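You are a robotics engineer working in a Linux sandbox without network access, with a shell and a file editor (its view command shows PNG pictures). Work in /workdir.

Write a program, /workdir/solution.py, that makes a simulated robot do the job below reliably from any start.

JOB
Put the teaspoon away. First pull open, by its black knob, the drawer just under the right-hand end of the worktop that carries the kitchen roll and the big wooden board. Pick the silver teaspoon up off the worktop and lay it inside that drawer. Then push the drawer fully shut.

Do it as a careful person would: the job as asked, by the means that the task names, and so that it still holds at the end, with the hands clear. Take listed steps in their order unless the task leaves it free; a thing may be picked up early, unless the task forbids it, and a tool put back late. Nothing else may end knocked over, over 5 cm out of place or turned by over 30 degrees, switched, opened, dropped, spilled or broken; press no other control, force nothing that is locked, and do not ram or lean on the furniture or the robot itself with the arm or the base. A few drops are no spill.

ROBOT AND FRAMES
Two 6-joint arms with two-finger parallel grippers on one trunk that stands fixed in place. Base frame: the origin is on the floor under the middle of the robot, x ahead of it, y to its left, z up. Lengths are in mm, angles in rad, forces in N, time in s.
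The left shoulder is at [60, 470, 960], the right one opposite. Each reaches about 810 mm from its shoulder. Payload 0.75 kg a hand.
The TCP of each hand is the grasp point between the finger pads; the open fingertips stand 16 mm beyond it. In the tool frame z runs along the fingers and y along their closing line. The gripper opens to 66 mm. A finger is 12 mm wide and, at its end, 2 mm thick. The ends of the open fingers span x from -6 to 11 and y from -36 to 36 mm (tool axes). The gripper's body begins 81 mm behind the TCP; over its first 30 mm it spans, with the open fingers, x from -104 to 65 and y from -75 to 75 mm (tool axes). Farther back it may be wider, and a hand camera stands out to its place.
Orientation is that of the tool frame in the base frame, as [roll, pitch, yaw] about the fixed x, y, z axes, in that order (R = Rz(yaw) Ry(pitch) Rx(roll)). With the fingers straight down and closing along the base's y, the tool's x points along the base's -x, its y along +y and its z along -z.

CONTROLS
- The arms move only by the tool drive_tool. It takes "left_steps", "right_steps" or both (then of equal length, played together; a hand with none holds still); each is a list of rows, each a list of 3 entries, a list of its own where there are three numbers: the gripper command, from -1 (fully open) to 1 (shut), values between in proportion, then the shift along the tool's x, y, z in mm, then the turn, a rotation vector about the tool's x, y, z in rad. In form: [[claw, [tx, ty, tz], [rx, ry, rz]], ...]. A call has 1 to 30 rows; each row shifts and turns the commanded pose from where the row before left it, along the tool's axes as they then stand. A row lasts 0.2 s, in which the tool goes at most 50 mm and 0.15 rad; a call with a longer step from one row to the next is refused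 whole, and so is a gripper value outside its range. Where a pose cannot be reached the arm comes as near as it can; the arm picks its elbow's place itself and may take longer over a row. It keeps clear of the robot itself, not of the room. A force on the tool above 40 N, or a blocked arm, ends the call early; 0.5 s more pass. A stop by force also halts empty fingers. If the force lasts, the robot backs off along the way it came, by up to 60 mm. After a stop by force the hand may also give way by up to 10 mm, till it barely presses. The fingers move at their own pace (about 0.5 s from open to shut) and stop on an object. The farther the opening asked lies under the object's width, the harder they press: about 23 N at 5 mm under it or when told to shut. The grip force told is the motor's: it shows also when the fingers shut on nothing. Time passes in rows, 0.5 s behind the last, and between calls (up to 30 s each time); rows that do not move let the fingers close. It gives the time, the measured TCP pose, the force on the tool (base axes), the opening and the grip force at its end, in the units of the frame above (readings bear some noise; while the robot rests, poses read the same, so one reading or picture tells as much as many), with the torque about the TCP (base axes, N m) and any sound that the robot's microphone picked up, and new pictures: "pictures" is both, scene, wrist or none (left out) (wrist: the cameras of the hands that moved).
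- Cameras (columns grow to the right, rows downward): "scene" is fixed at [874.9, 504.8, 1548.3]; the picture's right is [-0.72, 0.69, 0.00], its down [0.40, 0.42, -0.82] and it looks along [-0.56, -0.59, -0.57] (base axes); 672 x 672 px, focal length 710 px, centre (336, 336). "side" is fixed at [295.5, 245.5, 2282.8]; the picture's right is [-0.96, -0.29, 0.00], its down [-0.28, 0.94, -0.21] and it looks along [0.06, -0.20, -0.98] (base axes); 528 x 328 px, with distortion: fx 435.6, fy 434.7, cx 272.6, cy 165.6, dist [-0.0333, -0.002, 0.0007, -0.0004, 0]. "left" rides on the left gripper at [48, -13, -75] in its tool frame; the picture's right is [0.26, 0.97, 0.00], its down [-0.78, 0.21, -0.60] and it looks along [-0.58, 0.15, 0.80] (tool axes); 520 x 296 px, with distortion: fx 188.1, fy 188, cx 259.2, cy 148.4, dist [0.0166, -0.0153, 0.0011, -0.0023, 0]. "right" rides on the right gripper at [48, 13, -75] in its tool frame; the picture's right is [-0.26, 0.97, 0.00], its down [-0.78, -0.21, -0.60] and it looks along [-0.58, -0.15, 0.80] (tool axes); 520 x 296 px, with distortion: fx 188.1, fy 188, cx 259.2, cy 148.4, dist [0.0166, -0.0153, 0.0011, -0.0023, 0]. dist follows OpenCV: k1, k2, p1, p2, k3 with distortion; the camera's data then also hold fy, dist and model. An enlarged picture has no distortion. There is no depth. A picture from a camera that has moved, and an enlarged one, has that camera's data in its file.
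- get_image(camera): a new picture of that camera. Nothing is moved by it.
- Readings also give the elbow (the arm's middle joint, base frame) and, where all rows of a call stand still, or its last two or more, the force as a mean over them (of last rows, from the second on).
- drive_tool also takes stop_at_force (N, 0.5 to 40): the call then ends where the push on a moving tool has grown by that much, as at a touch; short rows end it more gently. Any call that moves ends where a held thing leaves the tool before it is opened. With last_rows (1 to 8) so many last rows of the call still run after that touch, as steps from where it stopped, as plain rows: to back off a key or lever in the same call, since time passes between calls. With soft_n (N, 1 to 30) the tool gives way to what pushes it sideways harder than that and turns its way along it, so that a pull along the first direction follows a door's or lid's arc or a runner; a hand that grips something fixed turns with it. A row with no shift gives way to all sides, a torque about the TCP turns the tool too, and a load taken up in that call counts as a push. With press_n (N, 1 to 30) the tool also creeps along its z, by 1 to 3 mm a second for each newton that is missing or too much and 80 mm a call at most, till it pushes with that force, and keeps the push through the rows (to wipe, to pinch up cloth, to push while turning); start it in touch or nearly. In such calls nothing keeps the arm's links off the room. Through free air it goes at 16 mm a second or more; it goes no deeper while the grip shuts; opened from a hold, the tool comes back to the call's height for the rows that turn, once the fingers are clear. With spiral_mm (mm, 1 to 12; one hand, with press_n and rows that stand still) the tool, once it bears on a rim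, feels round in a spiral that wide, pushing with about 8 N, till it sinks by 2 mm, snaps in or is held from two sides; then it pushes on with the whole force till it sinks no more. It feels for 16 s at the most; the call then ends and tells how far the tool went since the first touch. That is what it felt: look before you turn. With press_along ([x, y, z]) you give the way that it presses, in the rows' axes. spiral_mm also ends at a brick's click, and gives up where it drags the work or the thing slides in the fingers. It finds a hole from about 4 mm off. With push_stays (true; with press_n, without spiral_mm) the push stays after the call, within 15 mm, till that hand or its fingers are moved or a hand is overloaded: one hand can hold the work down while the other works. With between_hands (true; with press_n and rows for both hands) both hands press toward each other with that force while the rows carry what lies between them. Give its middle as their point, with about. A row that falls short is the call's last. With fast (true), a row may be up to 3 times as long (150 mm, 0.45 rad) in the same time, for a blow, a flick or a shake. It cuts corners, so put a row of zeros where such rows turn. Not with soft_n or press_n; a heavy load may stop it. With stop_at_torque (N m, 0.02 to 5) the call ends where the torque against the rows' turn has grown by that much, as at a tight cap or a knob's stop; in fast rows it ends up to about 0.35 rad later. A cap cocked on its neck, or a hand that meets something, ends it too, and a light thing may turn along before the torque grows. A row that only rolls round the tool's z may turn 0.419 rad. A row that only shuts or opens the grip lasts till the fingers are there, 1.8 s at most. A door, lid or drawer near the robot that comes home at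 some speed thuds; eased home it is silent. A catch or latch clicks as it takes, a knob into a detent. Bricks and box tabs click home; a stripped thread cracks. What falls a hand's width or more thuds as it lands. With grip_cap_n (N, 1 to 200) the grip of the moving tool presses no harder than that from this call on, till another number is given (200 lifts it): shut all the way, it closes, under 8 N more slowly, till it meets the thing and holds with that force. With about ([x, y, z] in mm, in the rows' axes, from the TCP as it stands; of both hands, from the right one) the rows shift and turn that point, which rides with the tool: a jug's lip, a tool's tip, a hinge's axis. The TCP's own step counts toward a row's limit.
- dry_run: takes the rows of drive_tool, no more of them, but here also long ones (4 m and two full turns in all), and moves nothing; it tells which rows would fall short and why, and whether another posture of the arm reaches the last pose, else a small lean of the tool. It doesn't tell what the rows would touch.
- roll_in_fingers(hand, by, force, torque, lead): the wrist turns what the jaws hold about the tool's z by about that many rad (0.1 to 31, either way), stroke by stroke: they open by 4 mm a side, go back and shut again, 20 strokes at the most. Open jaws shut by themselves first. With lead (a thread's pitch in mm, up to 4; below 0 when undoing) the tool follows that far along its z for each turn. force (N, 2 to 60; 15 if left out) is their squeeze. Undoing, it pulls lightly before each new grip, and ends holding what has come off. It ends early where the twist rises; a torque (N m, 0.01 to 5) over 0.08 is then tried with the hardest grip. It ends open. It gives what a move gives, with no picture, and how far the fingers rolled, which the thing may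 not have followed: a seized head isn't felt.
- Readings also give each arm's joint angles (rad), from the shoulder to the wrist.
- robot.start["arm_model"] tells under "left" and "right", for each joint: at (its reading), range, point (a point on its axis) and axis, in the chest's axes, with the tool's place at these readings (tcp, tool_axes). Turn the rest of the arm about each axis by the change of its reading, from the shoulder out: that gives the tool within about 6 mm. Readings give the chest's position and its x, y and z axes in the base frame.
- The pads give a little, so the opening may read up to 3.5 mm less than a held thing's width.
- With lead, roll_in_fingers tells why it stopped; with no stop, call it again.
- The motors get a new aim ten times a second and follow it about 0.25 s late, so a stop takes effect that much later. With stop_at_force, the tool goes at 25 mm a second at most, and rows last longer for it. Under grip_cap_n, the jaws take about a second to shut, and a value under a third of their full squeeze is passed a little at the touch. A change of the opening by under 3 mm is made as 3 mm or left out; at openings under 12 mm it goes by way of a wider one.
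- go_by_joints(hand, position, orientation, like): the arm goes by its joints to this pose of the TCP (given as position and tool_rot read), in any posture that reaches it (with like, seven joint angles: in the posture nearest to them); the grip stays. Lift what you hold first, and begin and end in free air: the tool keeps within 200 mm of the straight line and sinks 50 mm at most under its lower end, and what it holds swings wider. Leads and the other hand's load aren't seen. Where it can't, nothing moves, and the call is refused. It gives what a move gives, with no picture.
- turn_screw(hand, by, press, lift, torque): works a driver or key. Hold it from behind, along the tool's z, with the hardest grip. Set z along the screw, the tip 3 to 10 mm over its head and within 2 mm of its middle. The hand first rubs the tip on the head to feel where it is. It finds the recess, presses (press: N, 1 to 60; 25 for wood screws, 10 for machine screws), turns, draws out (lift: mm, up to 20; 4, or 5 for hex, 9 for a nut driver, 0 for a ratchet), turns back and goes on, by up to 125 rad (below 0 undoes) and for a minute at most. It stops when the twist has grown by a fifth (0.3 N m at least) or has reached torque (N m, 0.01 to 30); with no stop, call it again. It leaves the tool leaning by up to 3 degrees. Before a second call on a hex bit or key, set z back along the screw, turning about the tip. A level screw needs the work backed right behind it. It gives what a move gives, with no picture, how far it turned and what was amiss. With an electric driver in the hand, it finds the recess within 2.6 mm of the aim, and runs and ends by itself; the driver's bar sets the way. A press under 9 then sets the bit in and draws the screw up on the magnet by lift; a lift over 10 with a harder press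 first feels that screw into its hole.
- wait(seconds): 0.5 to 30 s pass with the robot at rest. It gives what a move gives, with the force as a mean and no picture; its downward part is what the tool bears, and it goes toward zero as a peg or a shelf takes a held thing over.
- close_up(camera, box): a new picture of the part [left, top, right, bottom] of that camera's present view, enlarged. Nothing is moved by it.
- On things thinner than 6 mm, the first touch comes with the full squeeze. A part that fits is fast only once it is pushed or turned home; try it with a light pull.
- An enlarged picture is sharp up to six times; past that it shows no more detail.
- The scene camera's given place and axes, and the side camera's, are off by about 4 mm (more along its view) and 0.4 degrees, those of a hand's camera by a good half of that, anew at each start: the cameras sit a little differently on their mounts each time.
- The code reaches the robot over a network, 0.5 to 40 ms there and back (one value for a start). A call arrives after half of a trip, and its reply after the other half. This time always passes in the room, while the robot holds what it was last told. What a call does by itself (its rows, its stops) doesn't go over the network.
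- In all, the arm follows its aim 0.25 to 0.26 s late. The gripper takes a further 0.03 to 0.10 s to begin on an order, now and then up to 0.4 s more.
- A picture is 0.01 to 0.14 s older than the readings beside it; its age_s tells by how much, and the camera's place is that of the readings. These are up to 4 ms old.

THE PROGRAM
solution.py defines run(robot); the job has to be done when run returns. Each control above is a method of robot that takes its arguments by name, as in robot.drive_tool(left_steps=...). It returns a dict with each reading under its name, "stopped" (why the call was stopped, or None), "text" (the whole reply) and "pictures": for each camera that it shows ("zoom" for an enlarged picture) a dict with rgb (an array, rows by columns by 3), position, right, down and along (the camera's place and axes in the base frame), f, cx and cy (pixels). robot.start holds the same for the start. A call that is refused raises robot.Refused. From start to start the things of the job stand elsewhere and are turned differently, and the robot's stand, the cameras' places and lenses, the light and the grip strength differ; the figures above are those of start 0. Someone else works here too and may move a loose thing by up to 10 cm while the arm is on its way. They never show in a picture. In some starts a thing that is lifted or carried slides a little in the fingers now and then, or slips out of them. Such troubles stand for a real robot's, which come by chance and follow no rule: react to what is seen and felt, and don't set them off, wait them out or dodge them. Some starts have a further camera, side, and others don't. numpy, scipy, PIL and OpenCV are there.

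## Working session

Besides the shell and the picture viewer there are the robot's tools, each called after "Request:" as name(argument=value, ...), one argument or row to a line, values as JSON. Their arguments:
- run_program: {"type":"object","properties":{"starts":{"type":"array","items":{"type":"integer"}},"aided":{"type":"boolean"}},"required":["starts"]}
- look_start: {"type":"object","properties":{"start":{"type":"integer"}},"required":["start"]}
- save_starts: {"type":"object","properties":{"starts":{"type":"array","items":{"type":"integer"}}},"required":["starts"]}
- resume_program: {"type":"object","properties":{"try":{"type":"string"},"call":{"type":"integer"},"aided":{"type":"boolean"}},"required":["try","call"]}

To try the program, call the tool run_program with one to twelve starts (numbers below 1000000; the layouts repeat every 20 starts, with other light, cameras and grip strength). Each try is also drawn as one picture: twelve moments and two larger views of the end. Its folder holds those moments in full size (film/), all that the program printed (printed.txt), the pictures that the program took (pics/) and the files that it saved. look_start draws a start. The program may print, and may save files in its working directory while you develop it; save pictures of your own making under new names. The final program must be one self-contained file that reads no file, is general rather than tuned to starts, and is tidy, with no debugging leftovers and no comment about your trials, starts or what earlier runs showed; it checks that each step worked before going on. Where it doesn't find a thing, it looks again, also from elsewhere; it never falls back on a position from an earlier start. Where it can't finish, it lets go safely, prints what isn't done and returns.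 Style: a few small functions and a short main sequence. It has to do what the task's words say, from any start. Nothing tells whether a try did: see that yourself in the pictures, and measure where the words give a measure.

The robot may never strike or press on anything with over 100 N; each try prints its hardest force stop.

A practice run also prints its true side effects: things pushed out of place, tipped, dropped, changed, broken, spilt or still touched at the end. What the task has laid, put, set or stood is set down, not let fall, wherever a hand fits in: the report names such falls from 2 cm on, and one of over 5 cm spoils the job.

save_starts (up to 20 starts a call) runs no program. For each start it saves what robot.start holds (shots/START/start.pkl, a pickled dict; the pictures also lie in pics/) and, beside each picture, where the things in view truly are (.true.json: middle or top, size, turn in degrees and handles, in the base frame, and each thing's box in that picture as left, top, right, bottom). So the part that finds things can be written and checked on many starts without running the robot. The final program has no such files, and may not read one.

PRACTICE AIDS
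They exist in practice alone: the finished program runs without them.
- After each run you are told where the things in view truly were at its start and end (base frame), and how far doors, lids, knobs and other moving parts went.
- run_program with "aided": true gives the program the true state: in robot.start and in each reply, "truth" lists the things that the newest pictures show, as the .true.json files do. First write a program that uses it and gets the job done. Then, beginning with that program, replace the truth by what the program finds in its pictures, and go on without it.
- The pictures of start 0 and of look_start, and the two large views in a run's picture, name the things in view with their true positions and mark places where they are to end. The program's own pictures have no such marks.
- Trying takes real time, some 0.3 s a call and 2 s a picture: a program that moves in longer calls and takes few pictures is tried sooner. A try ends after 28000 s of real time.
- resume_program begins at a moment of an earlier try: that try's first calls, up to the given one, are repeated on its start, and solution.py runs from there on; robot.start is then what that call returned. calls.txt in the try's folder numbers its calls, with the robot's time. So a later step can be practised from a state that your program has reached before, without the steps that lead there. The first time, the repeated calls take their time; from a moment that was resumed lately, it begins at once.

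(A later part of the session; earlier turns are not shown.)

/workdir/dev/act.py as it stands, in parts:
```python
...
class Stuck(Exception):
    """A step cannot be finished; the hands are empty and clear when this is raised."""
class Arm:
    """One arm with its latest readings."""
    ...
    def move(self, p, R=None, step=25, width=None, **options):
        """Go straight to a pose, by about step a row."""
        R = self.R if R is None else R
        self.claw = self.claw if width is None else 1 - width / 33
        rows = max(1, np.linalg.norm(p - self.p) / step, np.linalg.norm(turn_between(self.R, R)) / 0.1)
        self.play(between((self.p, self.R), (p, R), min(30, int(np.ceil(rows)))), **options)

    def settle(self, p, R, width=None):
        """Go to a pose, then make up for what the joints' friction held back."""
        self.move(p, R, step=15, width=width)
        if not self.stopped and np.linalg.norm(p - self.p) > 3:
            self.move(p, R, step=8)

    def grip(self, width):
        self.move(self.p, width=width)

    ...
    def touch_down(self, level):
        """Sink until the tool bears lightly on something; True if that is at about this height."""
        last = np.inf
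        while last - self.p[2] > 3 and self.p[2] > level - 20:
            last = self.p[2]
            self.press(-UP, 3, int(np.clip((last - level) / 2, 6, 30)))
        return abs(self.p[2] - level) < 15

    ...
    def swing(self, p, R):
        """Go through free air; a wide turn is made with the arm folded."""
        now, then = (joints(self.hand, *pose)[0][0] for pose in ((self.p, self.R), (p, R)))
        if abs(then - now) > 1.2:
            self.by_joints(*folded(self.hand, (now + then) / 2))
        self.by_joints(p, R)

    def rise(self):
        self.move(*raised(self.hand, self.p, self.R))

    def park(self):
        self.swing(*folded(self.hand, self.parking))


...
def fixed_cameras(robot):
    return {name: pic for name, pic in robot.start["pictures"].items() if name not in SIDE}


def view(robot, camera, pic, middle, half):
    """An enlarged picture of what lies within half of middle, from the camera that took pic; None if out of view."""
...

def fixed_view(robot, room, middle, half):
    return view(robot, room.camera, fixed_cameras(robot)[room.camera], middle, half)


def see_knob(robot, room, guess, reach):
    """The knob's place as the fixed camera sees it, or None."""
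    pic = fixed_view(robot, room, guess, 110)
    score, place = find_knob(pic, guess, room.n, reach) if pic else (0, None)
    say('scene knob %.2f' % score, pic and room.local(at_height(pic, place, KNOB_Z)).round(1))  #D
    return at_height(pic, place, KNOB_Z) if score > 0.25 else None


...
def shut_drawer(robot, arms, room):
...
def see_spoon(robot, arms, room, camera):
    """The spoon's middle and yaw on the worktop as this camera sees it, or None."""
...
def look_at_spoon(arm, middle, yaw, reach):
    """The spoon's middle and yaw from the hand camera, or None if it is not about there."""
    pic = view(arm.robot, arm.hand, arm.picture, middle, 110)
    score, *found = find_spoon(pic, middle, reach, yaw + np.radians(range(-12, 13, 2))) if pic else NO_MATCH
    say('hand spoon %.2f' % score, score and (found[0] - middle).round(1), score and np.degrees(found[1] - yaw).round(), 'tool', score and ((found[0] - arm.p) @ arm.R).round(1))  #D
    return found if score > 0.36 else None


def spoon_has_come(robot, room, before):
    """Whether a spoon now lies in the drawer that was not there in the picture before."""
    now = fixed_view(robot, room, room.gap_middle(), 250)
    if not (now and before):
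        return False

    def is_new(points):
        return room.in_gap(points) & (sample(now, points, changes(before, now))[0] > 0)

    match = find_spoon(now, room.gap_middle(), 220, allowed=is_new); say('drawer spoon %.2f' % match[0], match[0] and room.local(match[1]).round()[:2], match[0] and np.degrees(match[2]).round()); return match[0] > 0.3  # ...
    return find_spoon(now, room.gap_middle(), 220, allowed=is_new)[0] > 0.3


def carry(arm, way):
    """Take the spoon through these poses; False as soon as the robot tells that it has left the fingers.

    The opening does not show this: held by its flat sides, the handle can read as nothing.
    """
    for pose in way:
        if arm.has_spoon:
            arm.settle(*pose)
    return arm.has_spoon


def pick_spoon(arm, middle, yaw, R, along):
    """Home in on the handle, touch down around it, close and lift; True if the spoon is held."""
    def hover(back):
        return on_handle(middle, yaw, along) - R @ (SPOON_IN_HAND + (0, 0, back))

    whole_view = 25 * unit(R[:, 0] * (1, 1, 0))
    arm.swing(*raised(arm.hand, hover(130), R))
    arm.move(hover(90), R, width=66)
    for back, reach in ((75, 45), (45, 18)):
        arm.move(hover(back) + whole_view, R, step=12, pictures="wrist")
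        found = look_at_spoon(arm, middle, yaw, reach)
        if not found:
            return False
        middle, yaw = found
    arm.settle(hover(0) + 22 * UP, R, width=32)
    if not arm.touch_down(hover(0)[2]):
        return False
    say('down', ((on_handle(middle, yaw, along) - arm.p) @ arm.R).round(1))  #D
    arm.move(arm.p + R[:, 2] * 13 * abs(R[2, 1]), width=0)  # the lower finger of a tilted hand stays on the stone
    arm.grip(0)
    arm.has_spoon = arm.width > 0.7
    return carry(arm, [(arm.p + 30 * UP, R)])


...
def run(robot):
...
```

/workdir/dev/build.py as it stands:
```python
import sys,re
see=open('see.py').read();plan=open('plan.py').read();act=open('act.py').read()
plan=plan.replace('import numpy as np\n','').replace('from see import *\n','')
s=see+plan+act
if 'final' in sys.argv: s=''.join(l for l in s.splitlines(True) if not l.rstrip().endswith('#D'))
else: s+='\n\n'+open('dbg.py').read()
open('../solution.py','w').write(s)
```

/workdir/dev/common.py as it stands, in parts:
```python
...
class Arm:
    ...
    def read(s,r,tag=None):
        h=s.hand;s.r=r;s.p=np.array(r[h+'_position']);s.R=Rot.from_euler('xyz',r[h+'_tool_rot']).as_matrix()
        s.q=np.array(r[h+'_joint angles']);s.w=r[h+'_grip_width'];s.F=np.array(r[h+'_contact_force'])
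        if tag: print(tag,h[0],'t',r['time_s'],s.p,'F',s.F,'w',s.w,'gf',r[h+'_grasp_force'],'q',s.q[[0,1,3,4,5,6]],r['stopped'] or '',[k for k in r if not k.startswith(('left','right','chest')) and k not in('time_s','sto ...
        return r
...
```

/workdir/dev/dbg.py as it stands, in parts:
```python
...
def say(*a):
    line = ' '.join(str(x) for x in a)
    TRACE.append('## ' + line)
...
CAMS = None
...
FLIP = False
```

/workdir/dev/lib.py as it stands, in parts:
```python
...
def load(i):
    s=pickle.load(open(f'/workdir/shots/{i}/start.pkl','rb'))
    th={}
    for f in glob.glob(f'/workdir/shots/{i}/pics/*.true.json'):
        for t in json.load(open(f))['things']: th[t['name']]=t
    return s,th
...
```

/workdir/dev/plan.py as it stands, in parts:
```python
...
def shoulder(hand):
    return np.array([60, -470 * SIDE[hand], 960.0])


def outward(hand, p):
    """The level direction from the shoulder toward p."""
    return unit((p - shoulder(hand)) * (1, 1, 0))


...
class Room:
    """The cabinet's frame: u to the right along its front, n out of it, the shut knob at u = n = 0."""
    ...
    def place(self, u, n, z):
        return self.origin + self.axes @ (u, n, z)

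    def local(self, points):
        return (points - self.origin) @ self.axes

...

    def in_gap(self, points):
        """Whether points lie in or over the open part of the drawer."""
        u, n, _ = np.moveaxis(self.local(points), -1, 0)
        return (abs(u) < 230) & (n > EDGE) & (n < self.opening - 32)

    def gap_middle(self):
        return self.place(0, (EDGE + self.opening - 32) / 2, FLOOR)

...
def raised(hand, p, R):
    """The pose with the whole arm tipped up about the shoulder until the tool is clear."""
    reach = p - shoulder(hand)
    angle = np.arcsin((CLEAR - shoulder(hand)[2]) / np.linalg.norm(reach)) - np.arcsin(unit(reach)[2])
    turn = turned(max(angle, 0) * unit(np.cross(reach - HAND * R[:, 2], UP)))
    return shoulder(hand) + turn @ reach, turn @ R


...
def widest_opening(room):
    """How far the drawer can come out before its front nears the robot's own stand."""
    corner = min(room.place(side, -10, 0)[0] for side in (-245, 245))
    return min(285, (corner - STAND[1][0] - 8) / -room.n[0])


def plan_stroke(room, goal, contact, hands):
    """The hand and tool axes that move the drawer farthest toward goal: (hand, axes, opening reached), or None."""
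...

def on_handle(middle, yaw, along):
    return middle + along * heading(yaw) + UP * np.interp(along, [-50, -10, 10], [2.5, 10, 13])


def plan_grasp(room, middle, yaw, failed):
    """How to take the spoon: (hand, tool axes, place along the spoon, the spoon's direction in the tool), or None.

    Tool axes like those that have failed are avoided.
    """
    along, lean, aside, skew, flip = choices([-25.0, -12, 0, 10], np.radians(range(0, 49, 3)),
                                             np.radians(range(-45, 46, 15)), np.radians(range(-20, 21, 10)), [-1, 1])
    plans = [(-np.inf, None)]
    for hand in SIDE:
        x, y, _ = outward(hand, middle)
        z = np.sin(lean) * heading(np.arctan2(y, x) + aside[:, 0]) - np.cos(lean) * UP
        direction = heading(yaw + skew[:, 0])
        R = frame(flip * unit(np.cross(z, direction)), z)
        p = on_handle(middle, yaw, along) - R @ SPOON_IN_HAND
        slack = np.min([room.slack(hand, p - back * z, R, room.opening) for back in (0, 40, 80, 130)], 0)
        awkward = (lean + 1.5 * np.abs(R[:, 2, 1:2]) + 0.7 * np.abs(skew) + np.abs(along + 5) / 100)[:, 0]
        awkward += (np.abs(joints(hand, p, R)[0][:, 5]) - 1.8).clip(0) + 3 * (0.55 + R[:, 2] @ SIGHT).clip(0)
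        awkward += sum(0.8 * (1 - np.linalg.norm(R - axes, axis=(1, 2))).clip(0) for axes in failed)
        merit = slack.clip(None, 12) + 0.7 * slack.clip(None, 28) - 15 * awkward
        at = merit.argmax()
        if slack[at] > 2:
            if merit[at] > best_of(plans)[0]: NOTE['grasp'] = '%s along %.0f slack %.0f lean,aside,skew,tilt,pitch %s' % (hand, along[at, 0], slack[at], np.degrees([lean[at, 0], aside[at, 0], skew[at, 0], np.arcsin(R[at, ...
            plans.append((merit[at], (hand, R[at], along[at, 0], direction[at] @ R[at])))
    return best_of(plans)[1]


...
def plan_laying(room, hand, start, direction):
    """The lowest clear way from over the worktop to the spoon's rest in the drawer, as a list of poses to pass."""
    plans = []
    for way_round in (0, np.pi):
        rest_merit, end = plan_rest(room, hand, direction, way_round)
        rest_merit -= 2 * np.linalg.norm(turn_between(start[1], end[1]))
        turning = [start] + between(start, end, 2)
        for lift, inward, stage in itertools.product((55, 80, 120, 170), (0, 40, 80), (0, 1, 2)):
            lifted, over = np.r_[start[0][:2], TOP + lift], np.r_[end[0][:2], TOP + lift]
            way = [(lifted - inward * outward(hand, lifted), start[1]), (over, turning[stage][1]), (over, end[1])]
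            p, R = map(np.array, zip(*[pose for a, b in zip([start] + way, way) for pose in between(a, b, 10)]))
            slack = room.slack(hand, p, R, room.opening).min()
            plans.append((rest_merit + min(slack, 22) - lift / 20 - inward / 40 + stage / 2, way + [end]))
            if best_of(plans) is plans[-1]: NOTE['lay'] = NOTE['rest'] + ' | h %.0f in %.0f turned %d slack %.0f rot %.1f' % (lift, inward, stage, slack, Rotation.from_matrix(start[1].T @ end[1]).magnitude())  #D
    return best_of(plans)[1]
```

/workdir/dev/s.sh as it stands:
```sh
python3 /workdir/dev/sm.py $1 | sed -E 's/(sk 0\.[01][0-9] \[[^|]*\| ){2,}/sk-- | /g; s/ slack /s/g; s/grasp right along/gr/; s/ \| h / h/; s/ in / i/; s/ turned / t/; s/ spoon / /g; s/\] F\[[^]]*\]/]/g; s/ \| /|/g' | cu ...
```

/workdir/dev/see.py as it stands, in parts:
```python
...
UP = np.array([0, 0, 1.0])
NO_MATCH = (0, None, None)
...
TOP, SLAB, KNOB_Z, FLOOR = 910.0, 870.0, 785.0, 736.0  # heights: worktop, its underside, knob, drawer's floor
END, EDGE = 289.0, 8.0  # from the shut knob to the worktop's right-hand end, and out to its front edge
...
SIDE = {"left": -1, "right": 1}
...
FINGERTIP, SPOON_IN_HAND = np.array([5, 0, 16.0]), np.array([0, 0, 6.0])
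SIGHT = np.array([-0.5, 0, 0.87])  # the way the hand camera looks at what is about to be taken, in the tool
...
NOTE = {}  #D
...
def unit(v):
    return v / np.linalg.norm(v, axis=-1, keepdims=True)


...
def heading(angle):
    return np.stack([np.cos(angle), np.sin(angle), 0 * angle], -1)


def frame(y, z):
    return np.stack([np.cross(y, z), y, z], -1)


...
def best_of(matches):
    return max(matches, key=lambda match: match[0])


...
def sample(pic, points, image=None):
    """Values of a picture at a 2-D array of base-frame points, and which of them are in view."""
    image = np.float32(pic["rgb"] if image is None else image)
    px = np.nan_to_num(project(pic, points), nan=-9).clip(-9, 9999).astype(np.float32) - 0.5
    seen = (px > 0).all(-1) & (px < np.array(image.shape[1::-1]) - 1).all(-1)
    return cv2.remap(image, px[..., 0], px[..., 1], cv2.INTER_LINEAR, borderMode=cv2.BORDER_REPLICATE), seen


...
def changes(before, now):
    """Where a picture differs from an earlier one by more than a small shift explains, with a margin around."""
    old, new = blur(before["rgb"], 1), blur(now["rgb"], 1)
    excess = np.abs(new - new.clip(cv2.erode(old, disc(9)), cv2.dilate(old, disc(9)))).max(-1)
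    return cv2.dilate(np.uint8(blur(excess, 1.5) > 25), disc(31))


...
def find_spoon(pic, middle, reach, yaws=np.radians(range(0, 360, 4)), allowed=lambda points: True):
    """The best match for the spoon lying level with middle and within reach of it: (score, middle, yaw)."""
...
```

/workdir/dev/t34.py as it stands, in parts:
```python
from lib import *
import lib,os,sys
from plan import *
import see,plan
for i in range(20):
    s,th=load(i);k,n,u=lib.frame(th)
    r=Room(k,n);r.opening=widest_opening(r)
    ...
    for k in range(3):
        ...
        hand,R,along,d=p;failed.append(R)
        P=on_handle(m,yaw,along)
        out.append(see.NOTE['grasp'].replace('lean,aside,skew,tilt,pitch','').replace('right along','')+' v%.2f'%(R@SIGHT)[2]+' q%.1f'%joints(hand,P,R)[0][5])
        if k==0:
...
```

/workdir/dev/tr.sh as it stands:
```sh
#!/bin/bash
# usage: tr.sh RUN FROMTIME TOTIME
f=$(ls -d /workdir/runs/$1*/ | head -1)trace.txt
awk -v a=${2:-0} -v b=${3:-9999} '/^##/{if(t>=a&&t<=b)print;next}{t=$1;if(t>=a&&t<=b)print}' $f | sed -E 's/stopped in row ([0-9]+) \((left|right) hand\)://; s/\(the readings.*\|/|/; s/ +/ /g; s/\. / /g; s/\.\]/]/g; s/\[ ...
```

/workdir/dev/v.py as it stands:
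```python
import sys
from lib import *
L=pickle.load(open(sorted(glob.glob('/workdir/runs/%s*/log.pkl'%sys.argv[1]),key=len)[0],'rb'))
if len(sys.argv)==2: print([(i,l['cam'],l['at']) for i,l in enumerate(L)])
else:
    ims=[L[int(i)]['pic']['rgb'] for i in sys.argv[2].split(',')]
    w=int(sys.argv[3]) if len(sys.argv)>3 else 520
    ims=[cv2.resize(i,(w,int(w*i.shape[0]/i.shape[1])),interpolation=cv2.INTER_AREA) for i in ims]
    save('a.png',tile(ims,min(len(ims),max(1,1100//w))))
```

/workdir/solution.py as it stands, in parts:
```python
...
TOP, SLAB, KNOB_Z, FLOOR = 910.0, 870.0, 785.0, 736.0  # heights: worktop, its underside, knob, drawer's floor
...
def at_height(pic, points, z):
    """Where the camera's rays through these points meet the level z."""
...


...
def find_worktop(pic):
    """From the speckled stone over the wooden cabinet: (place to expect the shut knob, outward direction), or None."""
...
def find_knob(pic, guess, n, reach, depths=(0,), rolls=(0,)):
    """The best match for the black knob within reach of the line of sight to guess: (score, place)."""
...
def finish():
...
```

```bash
cd /workdir/dev && cat x4.py; sed -n '68,80p' /workdir/runs/055_start46/calls.txt | cut -c1-150; grep -B6 -A3 "left the tool" /workdir/runs/024_start0/trace.txt | sed -E 's/ +/ /g; s/\. / /g; s/\.\]/]/g; s/\[ /[/g' | cut -c1-200; python3 v.py 055_start46
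```

```text
def run(robot):
    arm = Arm(robot, 'right'); arm.claw = 1.0
    n = np.array([-0.7071, 0.7071, 0]); u = np.cross(UP, n); axes = np.c_[u, n, UP]
    base, p, R = shoulder(arm.hand), arm.p, arm.R
    knob = p + R @ FINGERTIP - FRONT * n
    outward = unit((p - base) * (1, 1, 0))
    def pose(waist, wrist, draw):
        swing = Rotation.from_rotvec(waist * UP).as_matrix()
        flick = Rotation.from_rotvec(-wrist * R[:, 1]).as_matrix()
        return base + swing @ (knob + flick @ (p - knob) - draw * outward - base), swing @ flick @ R
    def rep(tag):
        r = arm.reply
        d = [t['now'] for t in r.get('truth') or [] if t['name'] == 'cutlery drawer']
        print(tag, 'd', d, ((arm.p - p) @ axes).round(), 'F', (np.array(r['right_contact_force']) @ axes).round(), 'M', np.round(r['right_wrist_torque'], 1), arm.width, np.array(r['right_joint angles'])[[0, 1, 3, 4, 5]], r.get('heard', ''), (r.get('stopped') or '')[25:90])
    last = pose(0, 0, 0)
    def go(*states, **kw):
        nonlocal last
        poses = [pose(*s) for s in states]
        arm.play(poses, start=last, **kw); last = poses[-1]
        rep(str(np.round(states[-1], 2)))
    PLAN
68 117.7 s drive_tool
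69 118.9 s drive_tool
70 119.6 s drive_tool
71 120.5 s drive_tool
72 121.4 s drive_tool
73 122.7 s drive_tool
74 123.4 s drive_tool
75 126.7 s drive_tool
76 127.6 s drive_tool
77 128.9 s drive_tool
78 130.8 s drive_tool
79 132.4 s go_by_joints
80 134.0 s go_by_joints
## hand knob 0.46 [-26.1 6 786.9] tool [0.1 0.4 14.4]
 19.9 r [-25 14 789] F[20 2 9] w62.1 g0 q[0.84 1.08 1.17 -1.66 0.86 0.18] | -0.0 spoon [25 -39 917] 12.0 0
 21.2 r [-24 13 783] F[16 2 6] w25.7 g23 q[0.84 1.09 1.17 -1.66 0.85 0.18] | -0.0 spoon [25 -39 917] 12.0 0
## held 25.7 tool [4.7 -4 4.7]
 22.7 r [-25 14 785] F[23 -21 8] w25.8 g23 q[0.88 1.22 0.93 -1.54 1.08 0.04] | 1.5 spoon [25 -39 917] 12.0 0
## lean 1.2
 24.3 r [-27 82 763] F[2 -1 2] w0.0 g18 q[0.91 1.05 1.29 -1.79 0.7 0.29] STOP stopped in row 2 (right hand): the held thing left the tool; the commanded pose is now the measured one | 0.0 spoon [25 -3
## tug 0 69.9
 25.4 r [-27 83 763] F[-2 -0 0] w61.5 g0 q[0.91 1.05 1.29 -1.79 0.7 0.3 ] | 0.0 spoon [25 -39 917] 12.0 0
 26.9 r [15 132 772] F[-16 3 -12] w61.5 g0 q[1.02 0.95 1.48 -1.77 0.8 0.37] | 0.0 spoon [25 -39 917] 12.0 0
--
## hand knob 0.46 [-26.2 6.6 786.9] tool [1 0.9 12 ]
 47.5 r [-25 13 789] F[21 1 9] w61.5 g0 q[0.84 1.08 1.17 -1.66 0.85 0.17] | -0.0 spoon [25 -39 917] 12.0 0
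 48.7 r [-24 12 784] F[20 2 8] w25.8 g23 q[0.84 1.09 1.17 -1.64 0.85 0.17] | -0.0 spoon [25 -39 917] 12.0 0
## held 25.8 tool [3.7 -4.1 4.6]
 50.2 r [-25 14 784] F[23 -20 8] w25.8 g23 q[0.88 1.22 0.93 -1.54 1.08 0.04] | 1.4 spoon [25 -39 917] 12.0 0
## lean 1.3
 51.7 r [-27 82 764] F[4 -0 1] w0.0 g18 q[0.91 1.05 1.29 -1.78 0.7 0.28] STOP stopped in row 2 (right hand): the held thing left the tool; the commanded pose is now the measured one | 0.0 spoon [25 -3
## tug 0 70.0
 52.9 r [-27 82 764] F[4 -1 2] w61.7 g0 q[0.91 1.05 1.29 -1.78 0.7 0.28] | 0.0 spoon [25 -39 917] 12.0 0
 54.4 r [14 131 773] F[-17 3 -12] w61.7 g0 q[1.02 0.95 1.48 -1.76 0.79 0.35] | 0.0 spoon [25 -39 917] 12.0 0
--
## hand knob 0.46 [-26.3 6.1 787.2] tool [0.1 0.3 13.5]
 75.8 r [-25 14 789] F[20 1 7] w61.7 g0 q[0.84 1.07 1.18 -1.66 0.85 0.17] | -0.0 spoon [25 -39 917] 12.0 0
 77.2 r [-24 12 784] F[21 3 8] w25.8 g23 q[0.84 1.08 1.17 -1.65 0.85 0.17] | -0.0 spoon [25 -39 917] 12.0 0
## held 25.8 tool [4.1 -4.3 4.7]
 78.7 r [-24 14 785] F[22 -22 7] w26.0 g23 q[0.88 1.23 0.93 -1.54 1.08 0.04] | 1.4 spoon [25 -39 917] 12.0 0
## lean 1.4
 80.4 r [-28 83 769] F[4 1 0] w0.0 g18 q[0.91 1.04 1.29 -1.78 0.7 0.28] STOP stopped in row 2 (right hand): the held thing left the tool; the commanded pose is now the measured one | 0.0 spoon [25 -39
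## tug 0 70.5
 81.6 r [-28 83 769] F[3 -1 0] w62.1 g0 q[0.91 1.04 1.29 -1.78 0.7 0.28] | 0.0 spoon [25 -39 917] 12.0 0
 83.1 r [14 131 778] F[-16 3 -12] w62.1 g0 q[1.02 0.93 1.49 -1.76 0.79 0.36] | 0.0 spoon [25 -39 917] 12.0 0
--
107.7 r [-24 21 783] F[-20 -22 0] w25.7 g23 q[0.82 1.03 1.28 -1.77 0.73 0.28] | 2.2 spoon [25 -39 917] 12.0 0
## tug 0 8.7
## pull 8.7
108.9 r [-24 19 783] F[-13 2 -2] w25.8 g23 q[0.84 1.06 1.22 -1.71 0.8 0.22] STOP stopped in row 4 (right hand): the arm was blocked (hand on something outside); the commanded pose is now the | 0.1 spo
## lean -2.0
## pull 6.7
110.9 r [-31 75 790] F[-2 -1 -1] w0.0 g18 q[0.96 1.15 1.04 -1.57 1 0.09] STOP stopped in row 5 (right hand): the held thing left the tool; the commanded pose is now the measured one | 0.0 spoon [25 -3
## lean 55.3
112.0 r [-31 75 790] F[8 -2 2] w62.1 g0 q[0.96 1.15 1.04 -1.57 1 0.09] | 0.0 spoon [25 -39 917] 12.0 0
113.5 r [2 133 792] F[-21 5 -12] w62.1 g0 q[1.09 1.09 1.18 -1.54 1.1 0.14] | 0.0 spoon [25 -39 917] 12.0 0
[(0, 'scene', 7), (1, 'scene', 8), (2, 'right', 14), (3, 'right', 16), (4, 'right', 18), (5, 'right', 20), (6, 'scene', 33), (7, 'left', 39), (8, 'left', 41), (9, 'left', 43), (10, 'left', 45), (11, 'scene', 55), (12, 'scene', 56), (13, 'scene', 56), (14, 'scene', 56), (15, 'right', 62), (16, 'right', 64), (17, 'scene', 70), (18, 'scene', 71), (19, 'scene', 71), (20, 'right', 77), (21, 'right', 79), (22, 'scene', 99), (23, 'scene', 109), (24, 'scene', 125)]
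```

```bash
cd /workdir/dev && python3 v.py 055_start46 15,16,21,22 520
```

```text
(no output)
```

View /workdir/dev/a.png

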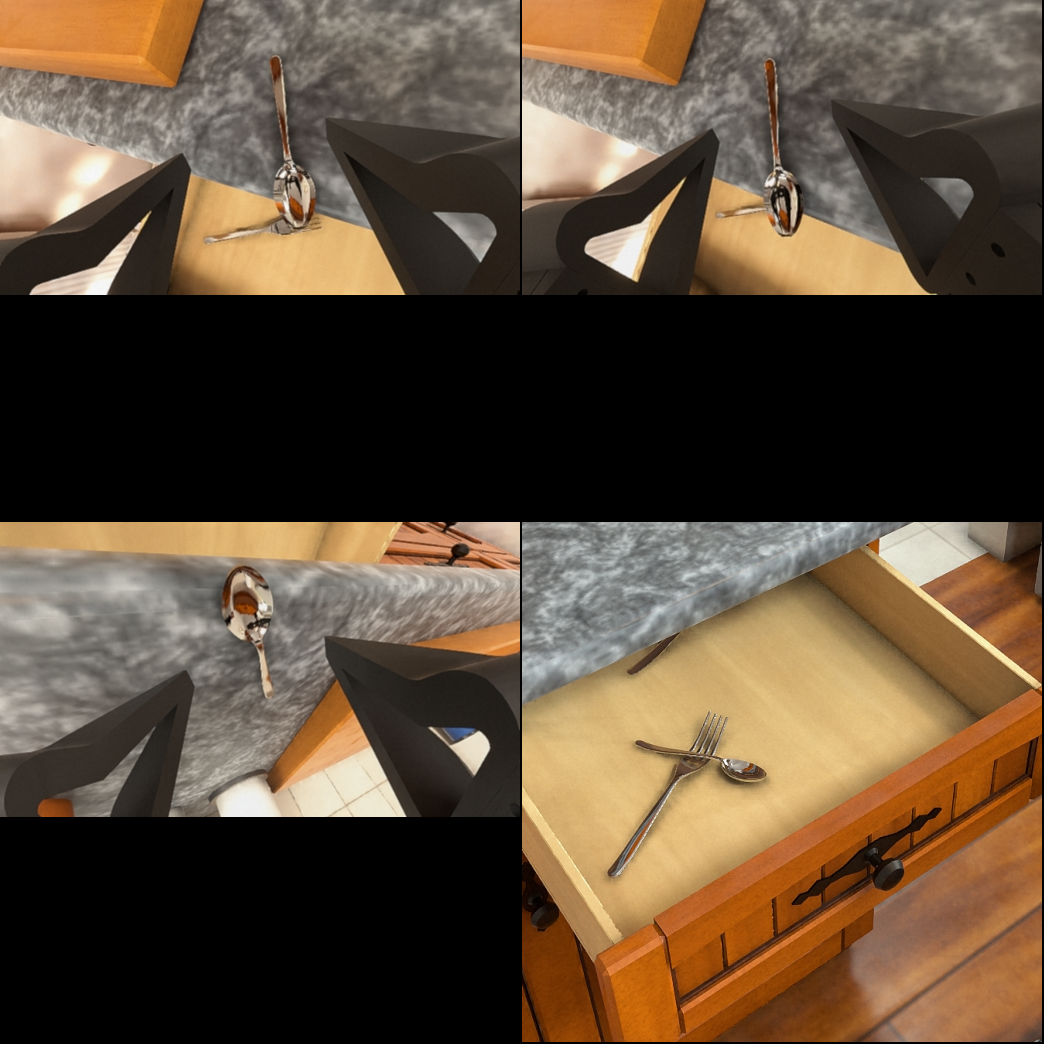

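```bash
cd /workdir/dev && ./tr.sh 054 95 150 230 | sed -E 's/spoon \[.*//'; ./tr.sh 055_start900003 180 210 200 | sed -E 's/spoon \[.*//'
```

```text
 95.0 r [114 149 1132] F[-2 -2 -7] w29.6 g0 q[0.38 0.06 1.28 -0.1 1.63 2.65] | 294.4 
 97.7 r [479 122 1106] F[-1 -11 5] w29.6 g0 q[-0.79 -0.49 1.88 -0 1.76 0 ] | 294.4 
## drawer spoon 0.65 [75 144] 56.0
## stroke right 295->0 slack 2 [0 39]
105.2 r [302 225 1106] F[-4 -4 3] w29.6 g0 q[0.26 -0.5 1.89 0 1.77 -0 ] | 294.4 
107.1 r [169 355 1208] F[10 -8 -10] w29.6 g0 q[1.32 0.04 1.28 -0.92 2.16 -1.44] | 294.4 
110.7 r [129 361 857] F[3 -0 5] w0.0 g26 q[1.29 0.47 1.91 -0.77 1.37 -0.66] | 294.4 
111.4 r [129 361 856] F[3 -1 6] w0.0 g26 q[1.29 0.47 1.91 -0.78 1.37 -0.66] | 294.4 
112.1 r [129 361 856] F[2 -1 5] w0.0 g26 q[1.29 0.47 1.91 -0.78 1.37 -0.66] | 294.4 
112.8 r [129 361 856] F[2 -0 6] w0.0 g26 q[1.29 0.47 1.91 -0.78 1.37 -0.66] | 294.4 
119.0 r [131 325 846] F[2 -1 0] w0.0 g26 q[1.2 0.47 1.97 -0.82 1.31 -0.67] STOP the force on the tool changed by as much as was asked; the commanded pose now | 294.4 
## home 15 False
122.9 r [132 307 840] F[-1 -1 0] w0.0 g26 q[1.16 0.47 2 -0.85 1.27 -0.67] STOP the force on the tool changed by as much as was asked; the commanded pose now | 294.4 
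## home 15 False
129.4 r [133 275 835] F[-12 11 -8] w0.0 g26 q[1.08 0.45 2.07 -0.94 1.19 -0.67] | 277.3 
## home 22 False
136.0 r [132 238 835] F[-12 11 -7] w0.0 g26 q[0.97 0.43 2.1 -1.01 1.12 -0.67] | 239.9 
## home 28 False
137.7 r [136 289 892] F[0 -0 -9] w0.0 g26 q[1.12 0.31 2.03 -0.86 1.32 -0.78] | 239.9 
141.2 r [182 298 1267] F[11 -6 -13] w0.0 g26 q[1.19 -0.04 1.14 -1.01 2.15 -1.68] | 239.9 
143.2 r [309 213 1106] F[-9 -5 8] w0.0 g26 q[0.2 -0.49 1.88 -0.01 1.77 -0.01] | 239.9 
145.0 r [478 123 1106] F[-1 -9 8] w0.0 g26 q[-0.79 -0.49 1.88 -0 1.77 -0 ] | 239.9 
## scene knob 0.08 [-24.5 8.4 785 ]
## scene knob 0.08 [-24.5 8.4 785 ]
## scene knob 0.06 [-24.3 16.8 785 ]
## scene knob 0.16 [22.3 105.2 785 ]
## scene knob 0.20 [24.5 109.2 785 ]
## scene knob 0.06 [16.4 180.6 785 ]
## scene knob 0.12 [-7.4 223.3 785 ]
## scene knob 0.52 [1.2 240 785 ]
## stroke right 240->0 slack 16 [6 33]
149.1 r [308 217 1106] F[-2 -3 1] w0.0 g26 q[0.21 -0.5 1.89 0 1.77 0 ] | 239.9 
181.3 l [-145 388 1183] F[-2 2 6] w54.0 g0 q[-0.22 -0.37 1.96 1.18 1.32 2.38] | 273.0 
184.8 l [-156 349 824] F[6 6 9] w0.0 g24 q[-0.13 0.54 2.35 1.82 1.13 1.01] | 273.0 
185.6 l [-160 350 823] F[7 4 6] w0.0 g24 q[-0.14 0.55 2.35 1.81 1.14 1 ] | 273.0 
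187.3 l [-132 306 790] F[4 7 11] w0.0 g24 q[0.04 0.68 2.28 2.03 1.12 0.91] | 273.0 
192.4 l [-134 38 784] F[7 24 10] w0.0 g23 q[0.39 1.08 1.19 1.87 0.68 1.63] | 31.2 
198.1 l [-136 6 780] F[-4 -6 -1] w0.2 g0 q[0.41 1.19 0.95 1.71 0.63 1.84] click STOP the force on the tool passed its limit at 40 N | -0.0 
## home 15 True
199.8 l [-162 79 805] F[-8 -20 -12] w0.0 g0 q[0.31 0.95 1.37 1.82 0.74 1.62] | 0.0 
203.6 l [-159 118 1174] F[0 -1 -8] w0.0 g0 q[0.28 0.37 1.1 1 0.94 2.74] | 0.0 
206.3 l [-200 691 1106] F[-12 -2 7] w0.0 g0 q[-0.76 -0.48 1.88 0 1.77 0.01] | 0.0 
208.2 l [-104 870 1105] F[-5 6 4] w0.0 g0 q[-1.8 -0.49 1.89 0 1.77 -0 ] | 0.0 
## scene knob 0.32 [0 0 785]
```

```bash
cd /workdir/dev && python3 - <<'E'
s=open('plan.py').read()
a=s.index('def on_handle');b=s.index('def plan_grasp')
s=s[:a]+'''def on_handle(middle, yaw, along, R, back=0):
    """Where the tool is when it takes the handle at this place, or so far back from there."""
    handle = middle + along * heading(yaw) + UP * np.interp(along, [-50, -10, 10], [2.5, 10, 13])
    return handle - R @ (SPOON_IN_HAND + (0, 0, back))


def way_down(middle):
    """How far back from the spoon the tool begins its straight way to it."""
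    return 130 + TOP - middle[2]


def whole_view(R):
    """The step aside from which the fingers do not hide the spoon from the hand camera."""
    return 25 * unit(R[..., 0] * (1, 1, 0))


'''+s[b:]
s=s.replace('''        p = on_handle(middle, yaw, along) - R @ SPOON_IN_HAND
        slack = np.min([room.slack(hand, p - back * z, R, room.opening) for back in (0, 40, 80, 130)], 0)
''','''        p = on_handle(middle, yaw, along, R)
        way = [p - back * z for back in np.arange(0, way_down(middle), 43)] + [p - 45 * z + whole_view(R)]
        slack = np.min([room.slack(hand, place, R, room.opening) for place in way], 0)
''')
s=s.replace('''    """The lowest clear way from over the worktop to the spoon's rest in the drawer, as a list of poses to pass."""''','''    """The lowest clear way from where the spoon was lifted to its rest in the drawer, as a list of poses to pass."""''')
s=s.replace('''itertools.product((55, 80, 120, 170), (0, 40, 80), (0, 1, 2)):
            lifted, over = np.r_[start[0][:2], TOP + lift], np.r_[end[0][:2], TOP + lift]
''','''itertools.product((12, 35, 75, 125), (0, 40, 80), (0, 1, 2)):
            lifted = start[0] + lift * UP
            over = np.r_[end[0][:2], lifted[2]]
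''')
open('plan.py','w').write(s)

s=open('act.py').read()
s=s.replace('''def fixed_view(robot, room, middle, half):
    return view(robot, room.camera, fixed_cameras(robot)[room.camera], middle, half)


''','')
s=s.replace("pic = fixed_view(robot, room, guess, 110)","pic = view(robot, room.camera, fixed_cameras(robot)[room.camera], guess, 110)")
s=s.replace("return found if score > 0.36 else None","return found if score > 0.3 else None")
a=s.index('def spoon_has_come');b=s.index('def carry')
s=s[:a]+'''def drawer_views(robot, room):
    return [view(robot, camera, pic, room.gap_middle(), 250) for camera, pic in fixed_cameras(robot).items()]


def spoon_in_drawer(robot, room, before):
    """The middle and yaw of a spoon in the drawer that was not there in the pictures before, or None."""
    matches = [NO_MATCH]
    for old, now in zip(before, drawer_views(robot, room)):
        def is_new(points):
            return room.in_gap(points, -60) & (sample(now, points, changes(old, now))[0] > 0)

        if old and now:
            matches.append(find_spoon(now, room.gap_middle(), 240, allowed=is_new))
            match = matches[-1]; say('drawer spoon %.2f' % match[0], match[0] and room.local(match[1]).round()[:2], match[0] and np.degrees(match[2]).round())  #D
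    score, *found = best_of(matches)
    return found if score > 0.3 else None


'''+s[b:]
a=s.index('def pick_spoon');b=s.index('def run(robot)')
s=s[:a]+'''def close_on_spoon(arm, middle, yaw, R, along):
    """Home in on the handle with the hand camera, touch down around it and close."""
    for back, reach in ((75, 45), (45, 18)):
        arm.move(on_handle(middle, yaw, along, R, back) + whole_view(R), R, step=12, pictures="wrist")
        found = look_at_spoon(arm, middle, yaw, reach)
        if not found:
            return
        middle, yaw = found
    grasp = on_handle(middle, yaw, along, R)
    arm.settle(grasp + 22 * UP, R, width=32)
    if arm.touch_down(grasp[2]):
        say('down', ((grasp - arm.p) @ arm.R + SPOON_IN_HAND).round(1))  #D
        arm.move(arm.p + R[:, 2] * 13 * abs(R[2, 1]), width=0)  # the lower finger of a tilted hand stays down
        arm.grip(0)
        arm.has_spoon = arm.width > 0.7


def pick_spoon(arm, middle, yaw, R, along):
    """Take the spoon and lift it, or else go back the way the hand came; True if the spoon is held."""
    far = on_handle(middle, yaw, along, R, way_down(middle))
    arm.swing(*raised(arm.hand, far, R))
    arm.move(far, R, width=66)
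    close_on_spoon(arm, middle, yaw, R, along)
    if carry(arm, [(arm.p + 30 * UP, R)]):
        return True
    arm.grip(max(30, arm.width))
    arm.move(far, R, step=15)
    return False


def lay_spoon(arm, room, direction):
    """Bring the held spoon to rest on the drawer's floor, or else back where it was; True if it is laid."""
    start = arm.p, arm.R
    *way, (rest, R) = plan_laying(room, arm.hand, start, direction)
    say('lay', NOTE['lay'])  #D
    carry(arm, way)
    for shift in np.outer((0, 20, -20), room.n):
        if carry(arm, [(way[-1][0] + shift, R), (rest + shift + 25 * UP, R)]) and arm.touch_down(rest[2]):
            say('touch', ((arm.p - rest) @ room.axes).round(1))  #D
            return arm.has_spoon
    if carry(arm, way[::-1] + [start]):
        arm.touch_down(start[0][2] - 30)
    return False


def let_go(arm):
    """Open the fingers, rise clear of drawer and worktop, and park."""
    arm.grip(max(30, arm.width))
    arm.has_spoon = False
    arm.move(np.r_[arm.p[:2], max(arm.p[2] + 40, TOP + 70)], step=10)
    arm.rise()
    arm.park()


def stow_spoon(robot, arms, room):
    """Lay the spoon in the drawer; one that slips from the fingers is taken up again from where it fell."""
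    best, other = room.camera, max(fixed_cameras(robot), key=lambda camera: camera != room.camera)
    nearer = min(SIDE, key=lambda hand: np.linalg.norm(room.place(60, -130, TOP) - shoulder(hand)))
    before, fallen, failed, trouble = drawer_views(robot, room), None, [], "I cannot find the spoon"
    cameras = (best, best, other, nearer, best, other, nearer, best)
    cameras = CAMS or cameras  #D
    if BEFORE: before = BEFORE; fallen = spoon_in_drawer(robot, room, before)  #D
    for camera in cameras:
        found = fallen or see_spoon(robot, arms, room, camera)
        if not found:
            continue
        failed = [(middle, axes) for middle, axes in failed if np.linalg.norm(middle - found[0]) < 25]
        if FLIP and not failed: failed.append((found[0], plan_grasp(room, *found, [])[1]))  #D
        plan, trouble = plan_grasp(room, *found, [axes for _, axes in failed]), "the spoon is out of reach"
        if not plan:
            continue
        say('grasp', NOTE['grasp'], 'view %.2f' % (plan[1][2] @ SIGHT))  #D
        hand, R, along, direction = plan
        lifted = pick_spoon(arms[hand], *found, R, along)
        laid = lifted and lay_spoon(arms[hand], room, direction)
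        trouble = None if lifted and room.in_gap(arms[hand].p) else "I could not bring the spoon into the drawer"
        let_go(arms[hand])
        fallen = spoon_in_drawer(robot, room, before)
        if laid and fallen:
            return
        failed.append((found[0], R))
    if fallen:
        print("Not done: setting the spoon down. It slipped and fell into the drawer, and I cannot take it up again.")
    elif trouble:
        raise Stuck(trouble)
    else:
        print("The spoon left the fingers over the drawer and is not on the worktop, but I cannot see it inside.")


'''+s[b:]
open('act.py','w').write(s)
s=open('plan.py').read()
s=s.replace('''    def in_gap(self, points):
        """Whether points lie in or over the open part of the drawer."""
        u, n, _ = np.moveaxis(self.local(points), -1, 0)
        return (abs(u) < 230) & (n > EDGE) & (n < self.opening - 32)
''','''    def in_gap(self, points, inmost=EDGE):
        """Whether points lie in or over the open part of the drawer."""
        u, n, _ = np.moveaxis(self.local(points), -1, 0)
        return (abs(u) < 230) & (n > inmost) & (n < self.opening - 32)
''')
open('plan.py','w').write(s)
E
echo 'BEFORE = None' >> dbg.py
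sed -i 's/P=on_handle(m,yaw,along)/P=on_handle(m,yaw,along,R)/' t34.py
python3 t34.py | sed -E 's/ +/ /g; s/\. / /g; s/\.\]/]/g; s/\[ /[/g; s/slack /s/g' | cut -d'|' -f1,2,5,6
cat > t35.py <<'E'
from lib import *
import lib,os,sys
from plan import *
import see,plan
for i in (0,2,3,6,12,18):
    s,th=load(i);k,n,u=lib.frame(th)
    r=Room(k,n);r.opening=widest_opening(r)-5
    for nn in (10,45,100,160,200):
        out=[]
        for yaw in np.radians((166,110,50,10)):
            m=r.place(-38 if nn<50 else 70,nn,FLOOR)
            p=plan_grasp(r,m,yaw,[])
            if not p: out.append('-');continue
            hand,R,along,d=p
            plan_laying(r,hand,(on_handle(m,yaw,along,R)+30*UP,R),d)
            out.append(hand[0]+see.NOTE['grasp'].split('slack')[1].replace('lean,aside,skew,tilt,pitch','').split()[0]+'/%.0f/'%np.degrees(np.arccos(-R[2,2]))+see.NOTE['lay'].split('slack')[2].split()[0])
        print(i,round(r.opening),nn,*out)
E
python3 t35.py
```

```text
0 | -12 s40 [18 -15 0 1 18] v-0.67 q0.4 | u 80 turn 180 s47 | h 12 in 0 turned 2 s38 rot 0.6
1 | 10 s28 [27 30 -10 -1 -27] v-0.55 q-0.7 | u 80 turn 0 s45 | h 12 in 40 turned 2 s21 rot 0.3
2 | 0 s31 [18 -15 0 13 -12] v-0.72 q1.1 | u 80 turn 180 s30 | h 12 in 0 turned 2 s29 rot 1.3
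3 | -12 s9 [24 -45 0 -2 24] v-0.59 q0.8 | u 80 turn 180 s47 | h 12 in 40 turned 2 s23 rot 1.0
4 | []
5 | 0 s28 [18 15 0 16 -8] v-0.90 q1.7 | u 120 turn 180 s41 | h 12 in 0 turned 2 s26 rot 2.1
6 | 0 s29 [45 -45 0 -10 -44] v-0.96 q-1.7 | u 20 turn 10 s13 | h 12 in 40 turned 2 s30 rot 1.0
7 | 10 s37 [27 -15 10 3 -27] v-0.55 q0.5 | u 80 turn 0 s35 | h 12 in 40 turned 2 s30 rot 0.8
8 | 0 s28 [6 45 0 -4 4] v-0.83 q-1.6 | u 80 turn 180 s47 | h 12 in 0 turned 2 s36 rot 1.2
9 | 10 s30 [33 0 0 -5 -33] v-0.46 q-0.2 | u 80 turn 0 s36 | h 12 in 40 turned 2 s24 rot 0.1
10 | 0 s30 [12 15 0 -10 -6] v-0.80 q-1.3 | u 80 turn 0 s47 | h 12 in 0 turned 2 s49 rot 1.1
11 | 0 s29 [12 -30 0 -4 -11] v-0.75 q0.2 | u 80 turn 0 s47 | h 12 in 0 turned 2 s52 rot 0.5
12 | -12 s32 [21 -30 0 12 17] v-0.67 q1.3 | u 80 turn 180 s31 | h 12 in 0 turned 2 s28 rot 1.5
13 | 0 s37 [27 15 0 -23 -14] v-0.66 q-1.4 | u 80 turn 0 s47 | h 12 in 40 turned 2 s30 rot 0.9
14 | 0 s31 [24 30 0 -12 -21] v-0.62 q-1.2 | u 80 turn 0 s47 | h 12 in 40 turned 2 s28 rot 0.6
15 | 0 s37 [21 -15 0 17 -12] v-0.71 q1.3 | u 80 turn 0 s47 | h 12 in 0 turned 2 s24 rot 1.5
16 | 0 s31 [12 45 0 -5 -11] v-0.76 q-1.3 | u 80 turn 0 s31 | h 12 in 0 turned 2 s62 rot 1.0
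17 | -25 s19 [33 -45 -10 -11 31] v-0.98 q-1.7 | u 20 turn 190 s35 | h 12 in 40 turned 2 s20 rot 1.3
18 | -12 s26 [6 -45 0 -6 1] v-0.86 q-0.7 | u 80 turn 180 s47 | h 12 in 0 turned 2 s48 rot 0.2
19 | -12 s36 [27 -15 0 -4 27] v-0.55 q0.2 | u 80 turn 180 s45 | h 12 in 40 turned 2 s29 rot 0.3
Still running in the background as job /tmp/bash_jobs.1000/e3adf8688c93 (pid 9645).
```

```bash
tail -30 /tmp/bash_jobs.1000/e3adf8688c93/stdout; cd /workdir/dev; cat > t36.py <<'E'
from lib import *
import lib,time
from plan import *
s,th=load(0);k,n,u=lib.frame(th)
r=Room(k,n);r.opening=280
m=r.place(30,-40,TOP)
t=time.time();hand,R,along,d=plan_grasp(r,m,0.2,[]);print(time.time()-t)
t=time.time();plan_laying(r,hand,(on_handle(m,0.2,along,R)+30*UP,R),d);print(time.time()-t)
t=time.time();plan_stroke(r,0,on_panel,SIDE);print(time.time()-t)
E
python3 t36.py
```

```text
0 280 10 r7/45/-7 r3/48/-4 r3/45/-8 r9/42/4
0 280 45 r15/42/-26 r20/42/24 r16/33/4 r24/30/12
0 280 100 r26/18/27 r29/9/34 r27/9/24 r28/6/27
0 280 160 r29/9/36 r28/12/38 r28/15/31 r30/12/32
0 280 200 r24/21/29 r25/27/25 r13/33/21 r18/27/19
2 280 10 r12/39/8 r11/39/7 r11/42/-3 r12/42/3
2 280 45 r14/36/17 r23/30/24 r23/33/14 r28/27/19
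2 280 100 r28/12/28 r27/6/35 r29/9/26 r28/3/26
2 280 160 r22/0/30 r27/3/29 r23/18/23 r20/9/22
2 280 200 r8/3/20 r11/3/21 - -
3 280 10 l12/45/0 l13/39/7 l14/42/1 l15/39/6
3 280 45 l26/30/19 l25/30/24 l23/33/13 l27/27/19
3 280 100 l28/18/28 l27/15/28 l34/12/30 r29/12/30
3 280 160 r28/15/29 r27/21/39 r28/15/29 r26/15/24
3 280 200 r17/21/19 r27/27/26 r15/30/22 r18/24/20
6 280 10 r9/45/2 r6/45/-1 r5/48/-11 r10/42/1
6 280 45 l29/33/16 l29/36/27 l22/36/-24 r19/27/5
6 280 100 r29/9/29 r28/9/35 r28/9/24 r27/6/26
6 280 160 r28/9/36 r28/18/39 r27/12/28 r31/12/33
6 280 200 r22/18/26 r28/27/28 r13/30/23 r17/24/17
12 246 10 - r5/42/-3 r6/48/-10 r5/39/0
12 246 45 r14/30/4 l10/30/-38 r14/33/1 r17/27/5
12 246 100 r17/0/17 r13/3/23 r25/9/23 r19/3/17
12 246 160 r9/3/23 r21/21/24 r10/24/19 r12/15/12
12 246 200 r8/18/21 r15/27/15 - -
18 280 10 r7/42/4 r12/45/11 r10/45/-5 r15/42/-4
18 280 45 r15/30/17 r24/33/21 r21/36/7 r27/30/14
18 280 100 r29/18/30 r25/6/35 r29/9/25 r29/6/28
18 280 160 r25/3/27 r28/12/37 r28/15/29 r28/12/30
18 280 200 r21/21/27 r25/24/25 - r17/30/22
2.439720392227173
0.24547719955444336
1.6493287086486816
```

```bash
cd /workdir/dev && python3 - <<'E'
s=open('plan.py').read()
a=s.index("        for lift, inward, stage in itertools.product");b=s.index("            p, R = map(np.array")
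s=s[:a]+'''        for lift, inward, back, stage in itertools.product((0, 25, 65, 115), (0, 40, 80), (12, 100, 200), (0, 1, 2)):
            lifted = start[0] + lift * UP - inward * outward(hand, start[0]) - back * start[1][:, 2]
            over = np.r_[end[0][:2], lifted[2]]
            way = [(lifted, start[1]), (over, turning[stage][1]), (over, end[1])]
'''+s[b:]
s=s.replace("min(slack, 22) - lift / 20 - inward / 40 + stage / 2","min(slack, 22) - (lift + back) / 20 - inward / 40 + stage / 2")
s=s.replace("h %.0f in %.0f turned %d slack %.0f rot %.1f' % (lift, inward,","h %.0f+%.0f in %.0f turned %d slack %.0f rot %.1f' % (lift, back, inward,")
open('plan.py','w').write(s)
s=open('act.py').read()
s=s.replace("    if carry(arm, [(arm.p + 30 * UP, R)]):\n        return True","    if carry(arm, [(arm.p + 20 * UP - 12 * R[:, 2], R)]):\n        return True")
open('act.py','w').write(s)
E
cat > x5.py <<'E'

def run(robot):
    global BEFORE
    L = pickle.load(open('/workdir/runs/055_start46/log.pkl', 'rb'))
    robot.start['pictures'] = {c: robot.get_image(camera=c)['pictures'][c] for c in ('scene', 'side')}
    arms = {hand: Arm(robot, hand) for hand in SIDE}
    for arm in arms.values(): arm.parking = -0.8
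    found = find_worktop(L[0]['pic']); pic = L[1]['pic']
    room = Room(at_height(pic, find_knob(pic, found[0], found[1], 18)[1], KNOB_Z), found[1])
    room.camera, room.opening = 'scene', 277; NOTE['room'] = room
    BEFORE = [L[11]['pic'], None]
    try:
        stow_spoon(robot, arms, room)
        shut_drawer(robot, arms, room)
    finally:
        finish()
E
python3 build.py && cat x5.py >> ../solution.py; python3 - <<'E'
import pickle
L=pickle.load(open('/workdir/runs/055_start46/log.pkl','rb'))
for i in (10,11,12,13,17,22): print(i,L[i]['cam'],L[i]['pic']['f'],L[i]['pic']['rgb'].shape)
E
```

```text
10 left 188.1 (296, 520, 3)
11 scene 2866.7 (672, 672, 3)
12 scene 1417.2 (672, 672, 3)
13 scene 746.5 (672, 672, 3)
17 scene 1417.2 (672, 672, 3)
22 scene 1417.2 (672, 672, 3)
```

```bash
cd /workdir/dev && sed -i "s/L\[11\]/L[12]/" x5.py && python3 build.py && cat x5.py >> ../solution.py
```

```text
(no output)
```

Request:
resume_program(
  try="055_start46",
  call=80,
  aided=true,
)

```text
start 46: the program ran to its end; ended at 262 s after 66 calls; force stops 0; side effects: none; picture: runs/056_start46/film.png
truly, at the start (base frame, mm): cutlery drawer middle [710.0, -236.0, 763.0], slid to 0.0 (shut 0.0, open 410.0); teaspoon middle [607.0, -93.0, 917.0], turned 160.0 degrees
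truly, at the end (base frame, mm): cutlery drawer middle [710.0, -236.0, 763.0], slid to 0.0 (shut 0.0, open 410.0); teaspoon middle [619.0, -226.0, 743.0], turned 38.0 degrees; magnetic planner middle [-76.0, -952.0, 1070.0], turned 135.0 degrees
truly, parts that move: cutlery drawer slides from 0 (shut) to 410 (open) mm: 0 at the start, 0 to 281.4 on the way, 0 at the end; cereal cupboard door turns from 0 (shut) to 100 (open) degrees: 0 at the start, 0 to 0 on the way, 0 at the end
```

```bash
cd /workdir/dev && ./s.sh 056 2000
```

```text
056_start46 drawer 0.69 [-44 44] 168.0|grasp left along 10s27 [33 0 10 -24 -24] view -0.55|hs 0.68 [5 -2.5 0 ] 0.0 |hs 0.44 [0.5 0.5 0 ] 0.0 |down [6.2 7.5 13.7] w31.5 [-38 43 743.] 166.0 13|lay u 60 turn 165s-32 h0+12 i0 t2s14 rot 2.1|touch [1.2 11.1 14.8] w1.8 [ 63 135 746.] 52.0 89|drawer 0.84 [58 138] 40.0|left 277->62s24 [24 15]|sk 0.38 [0.6 66.6/66.7|right 67->0s21 [-24 21]|home 15 False/31.2|home 15 True/-0.0|sk 0.36 [-0 0/0.0 
```

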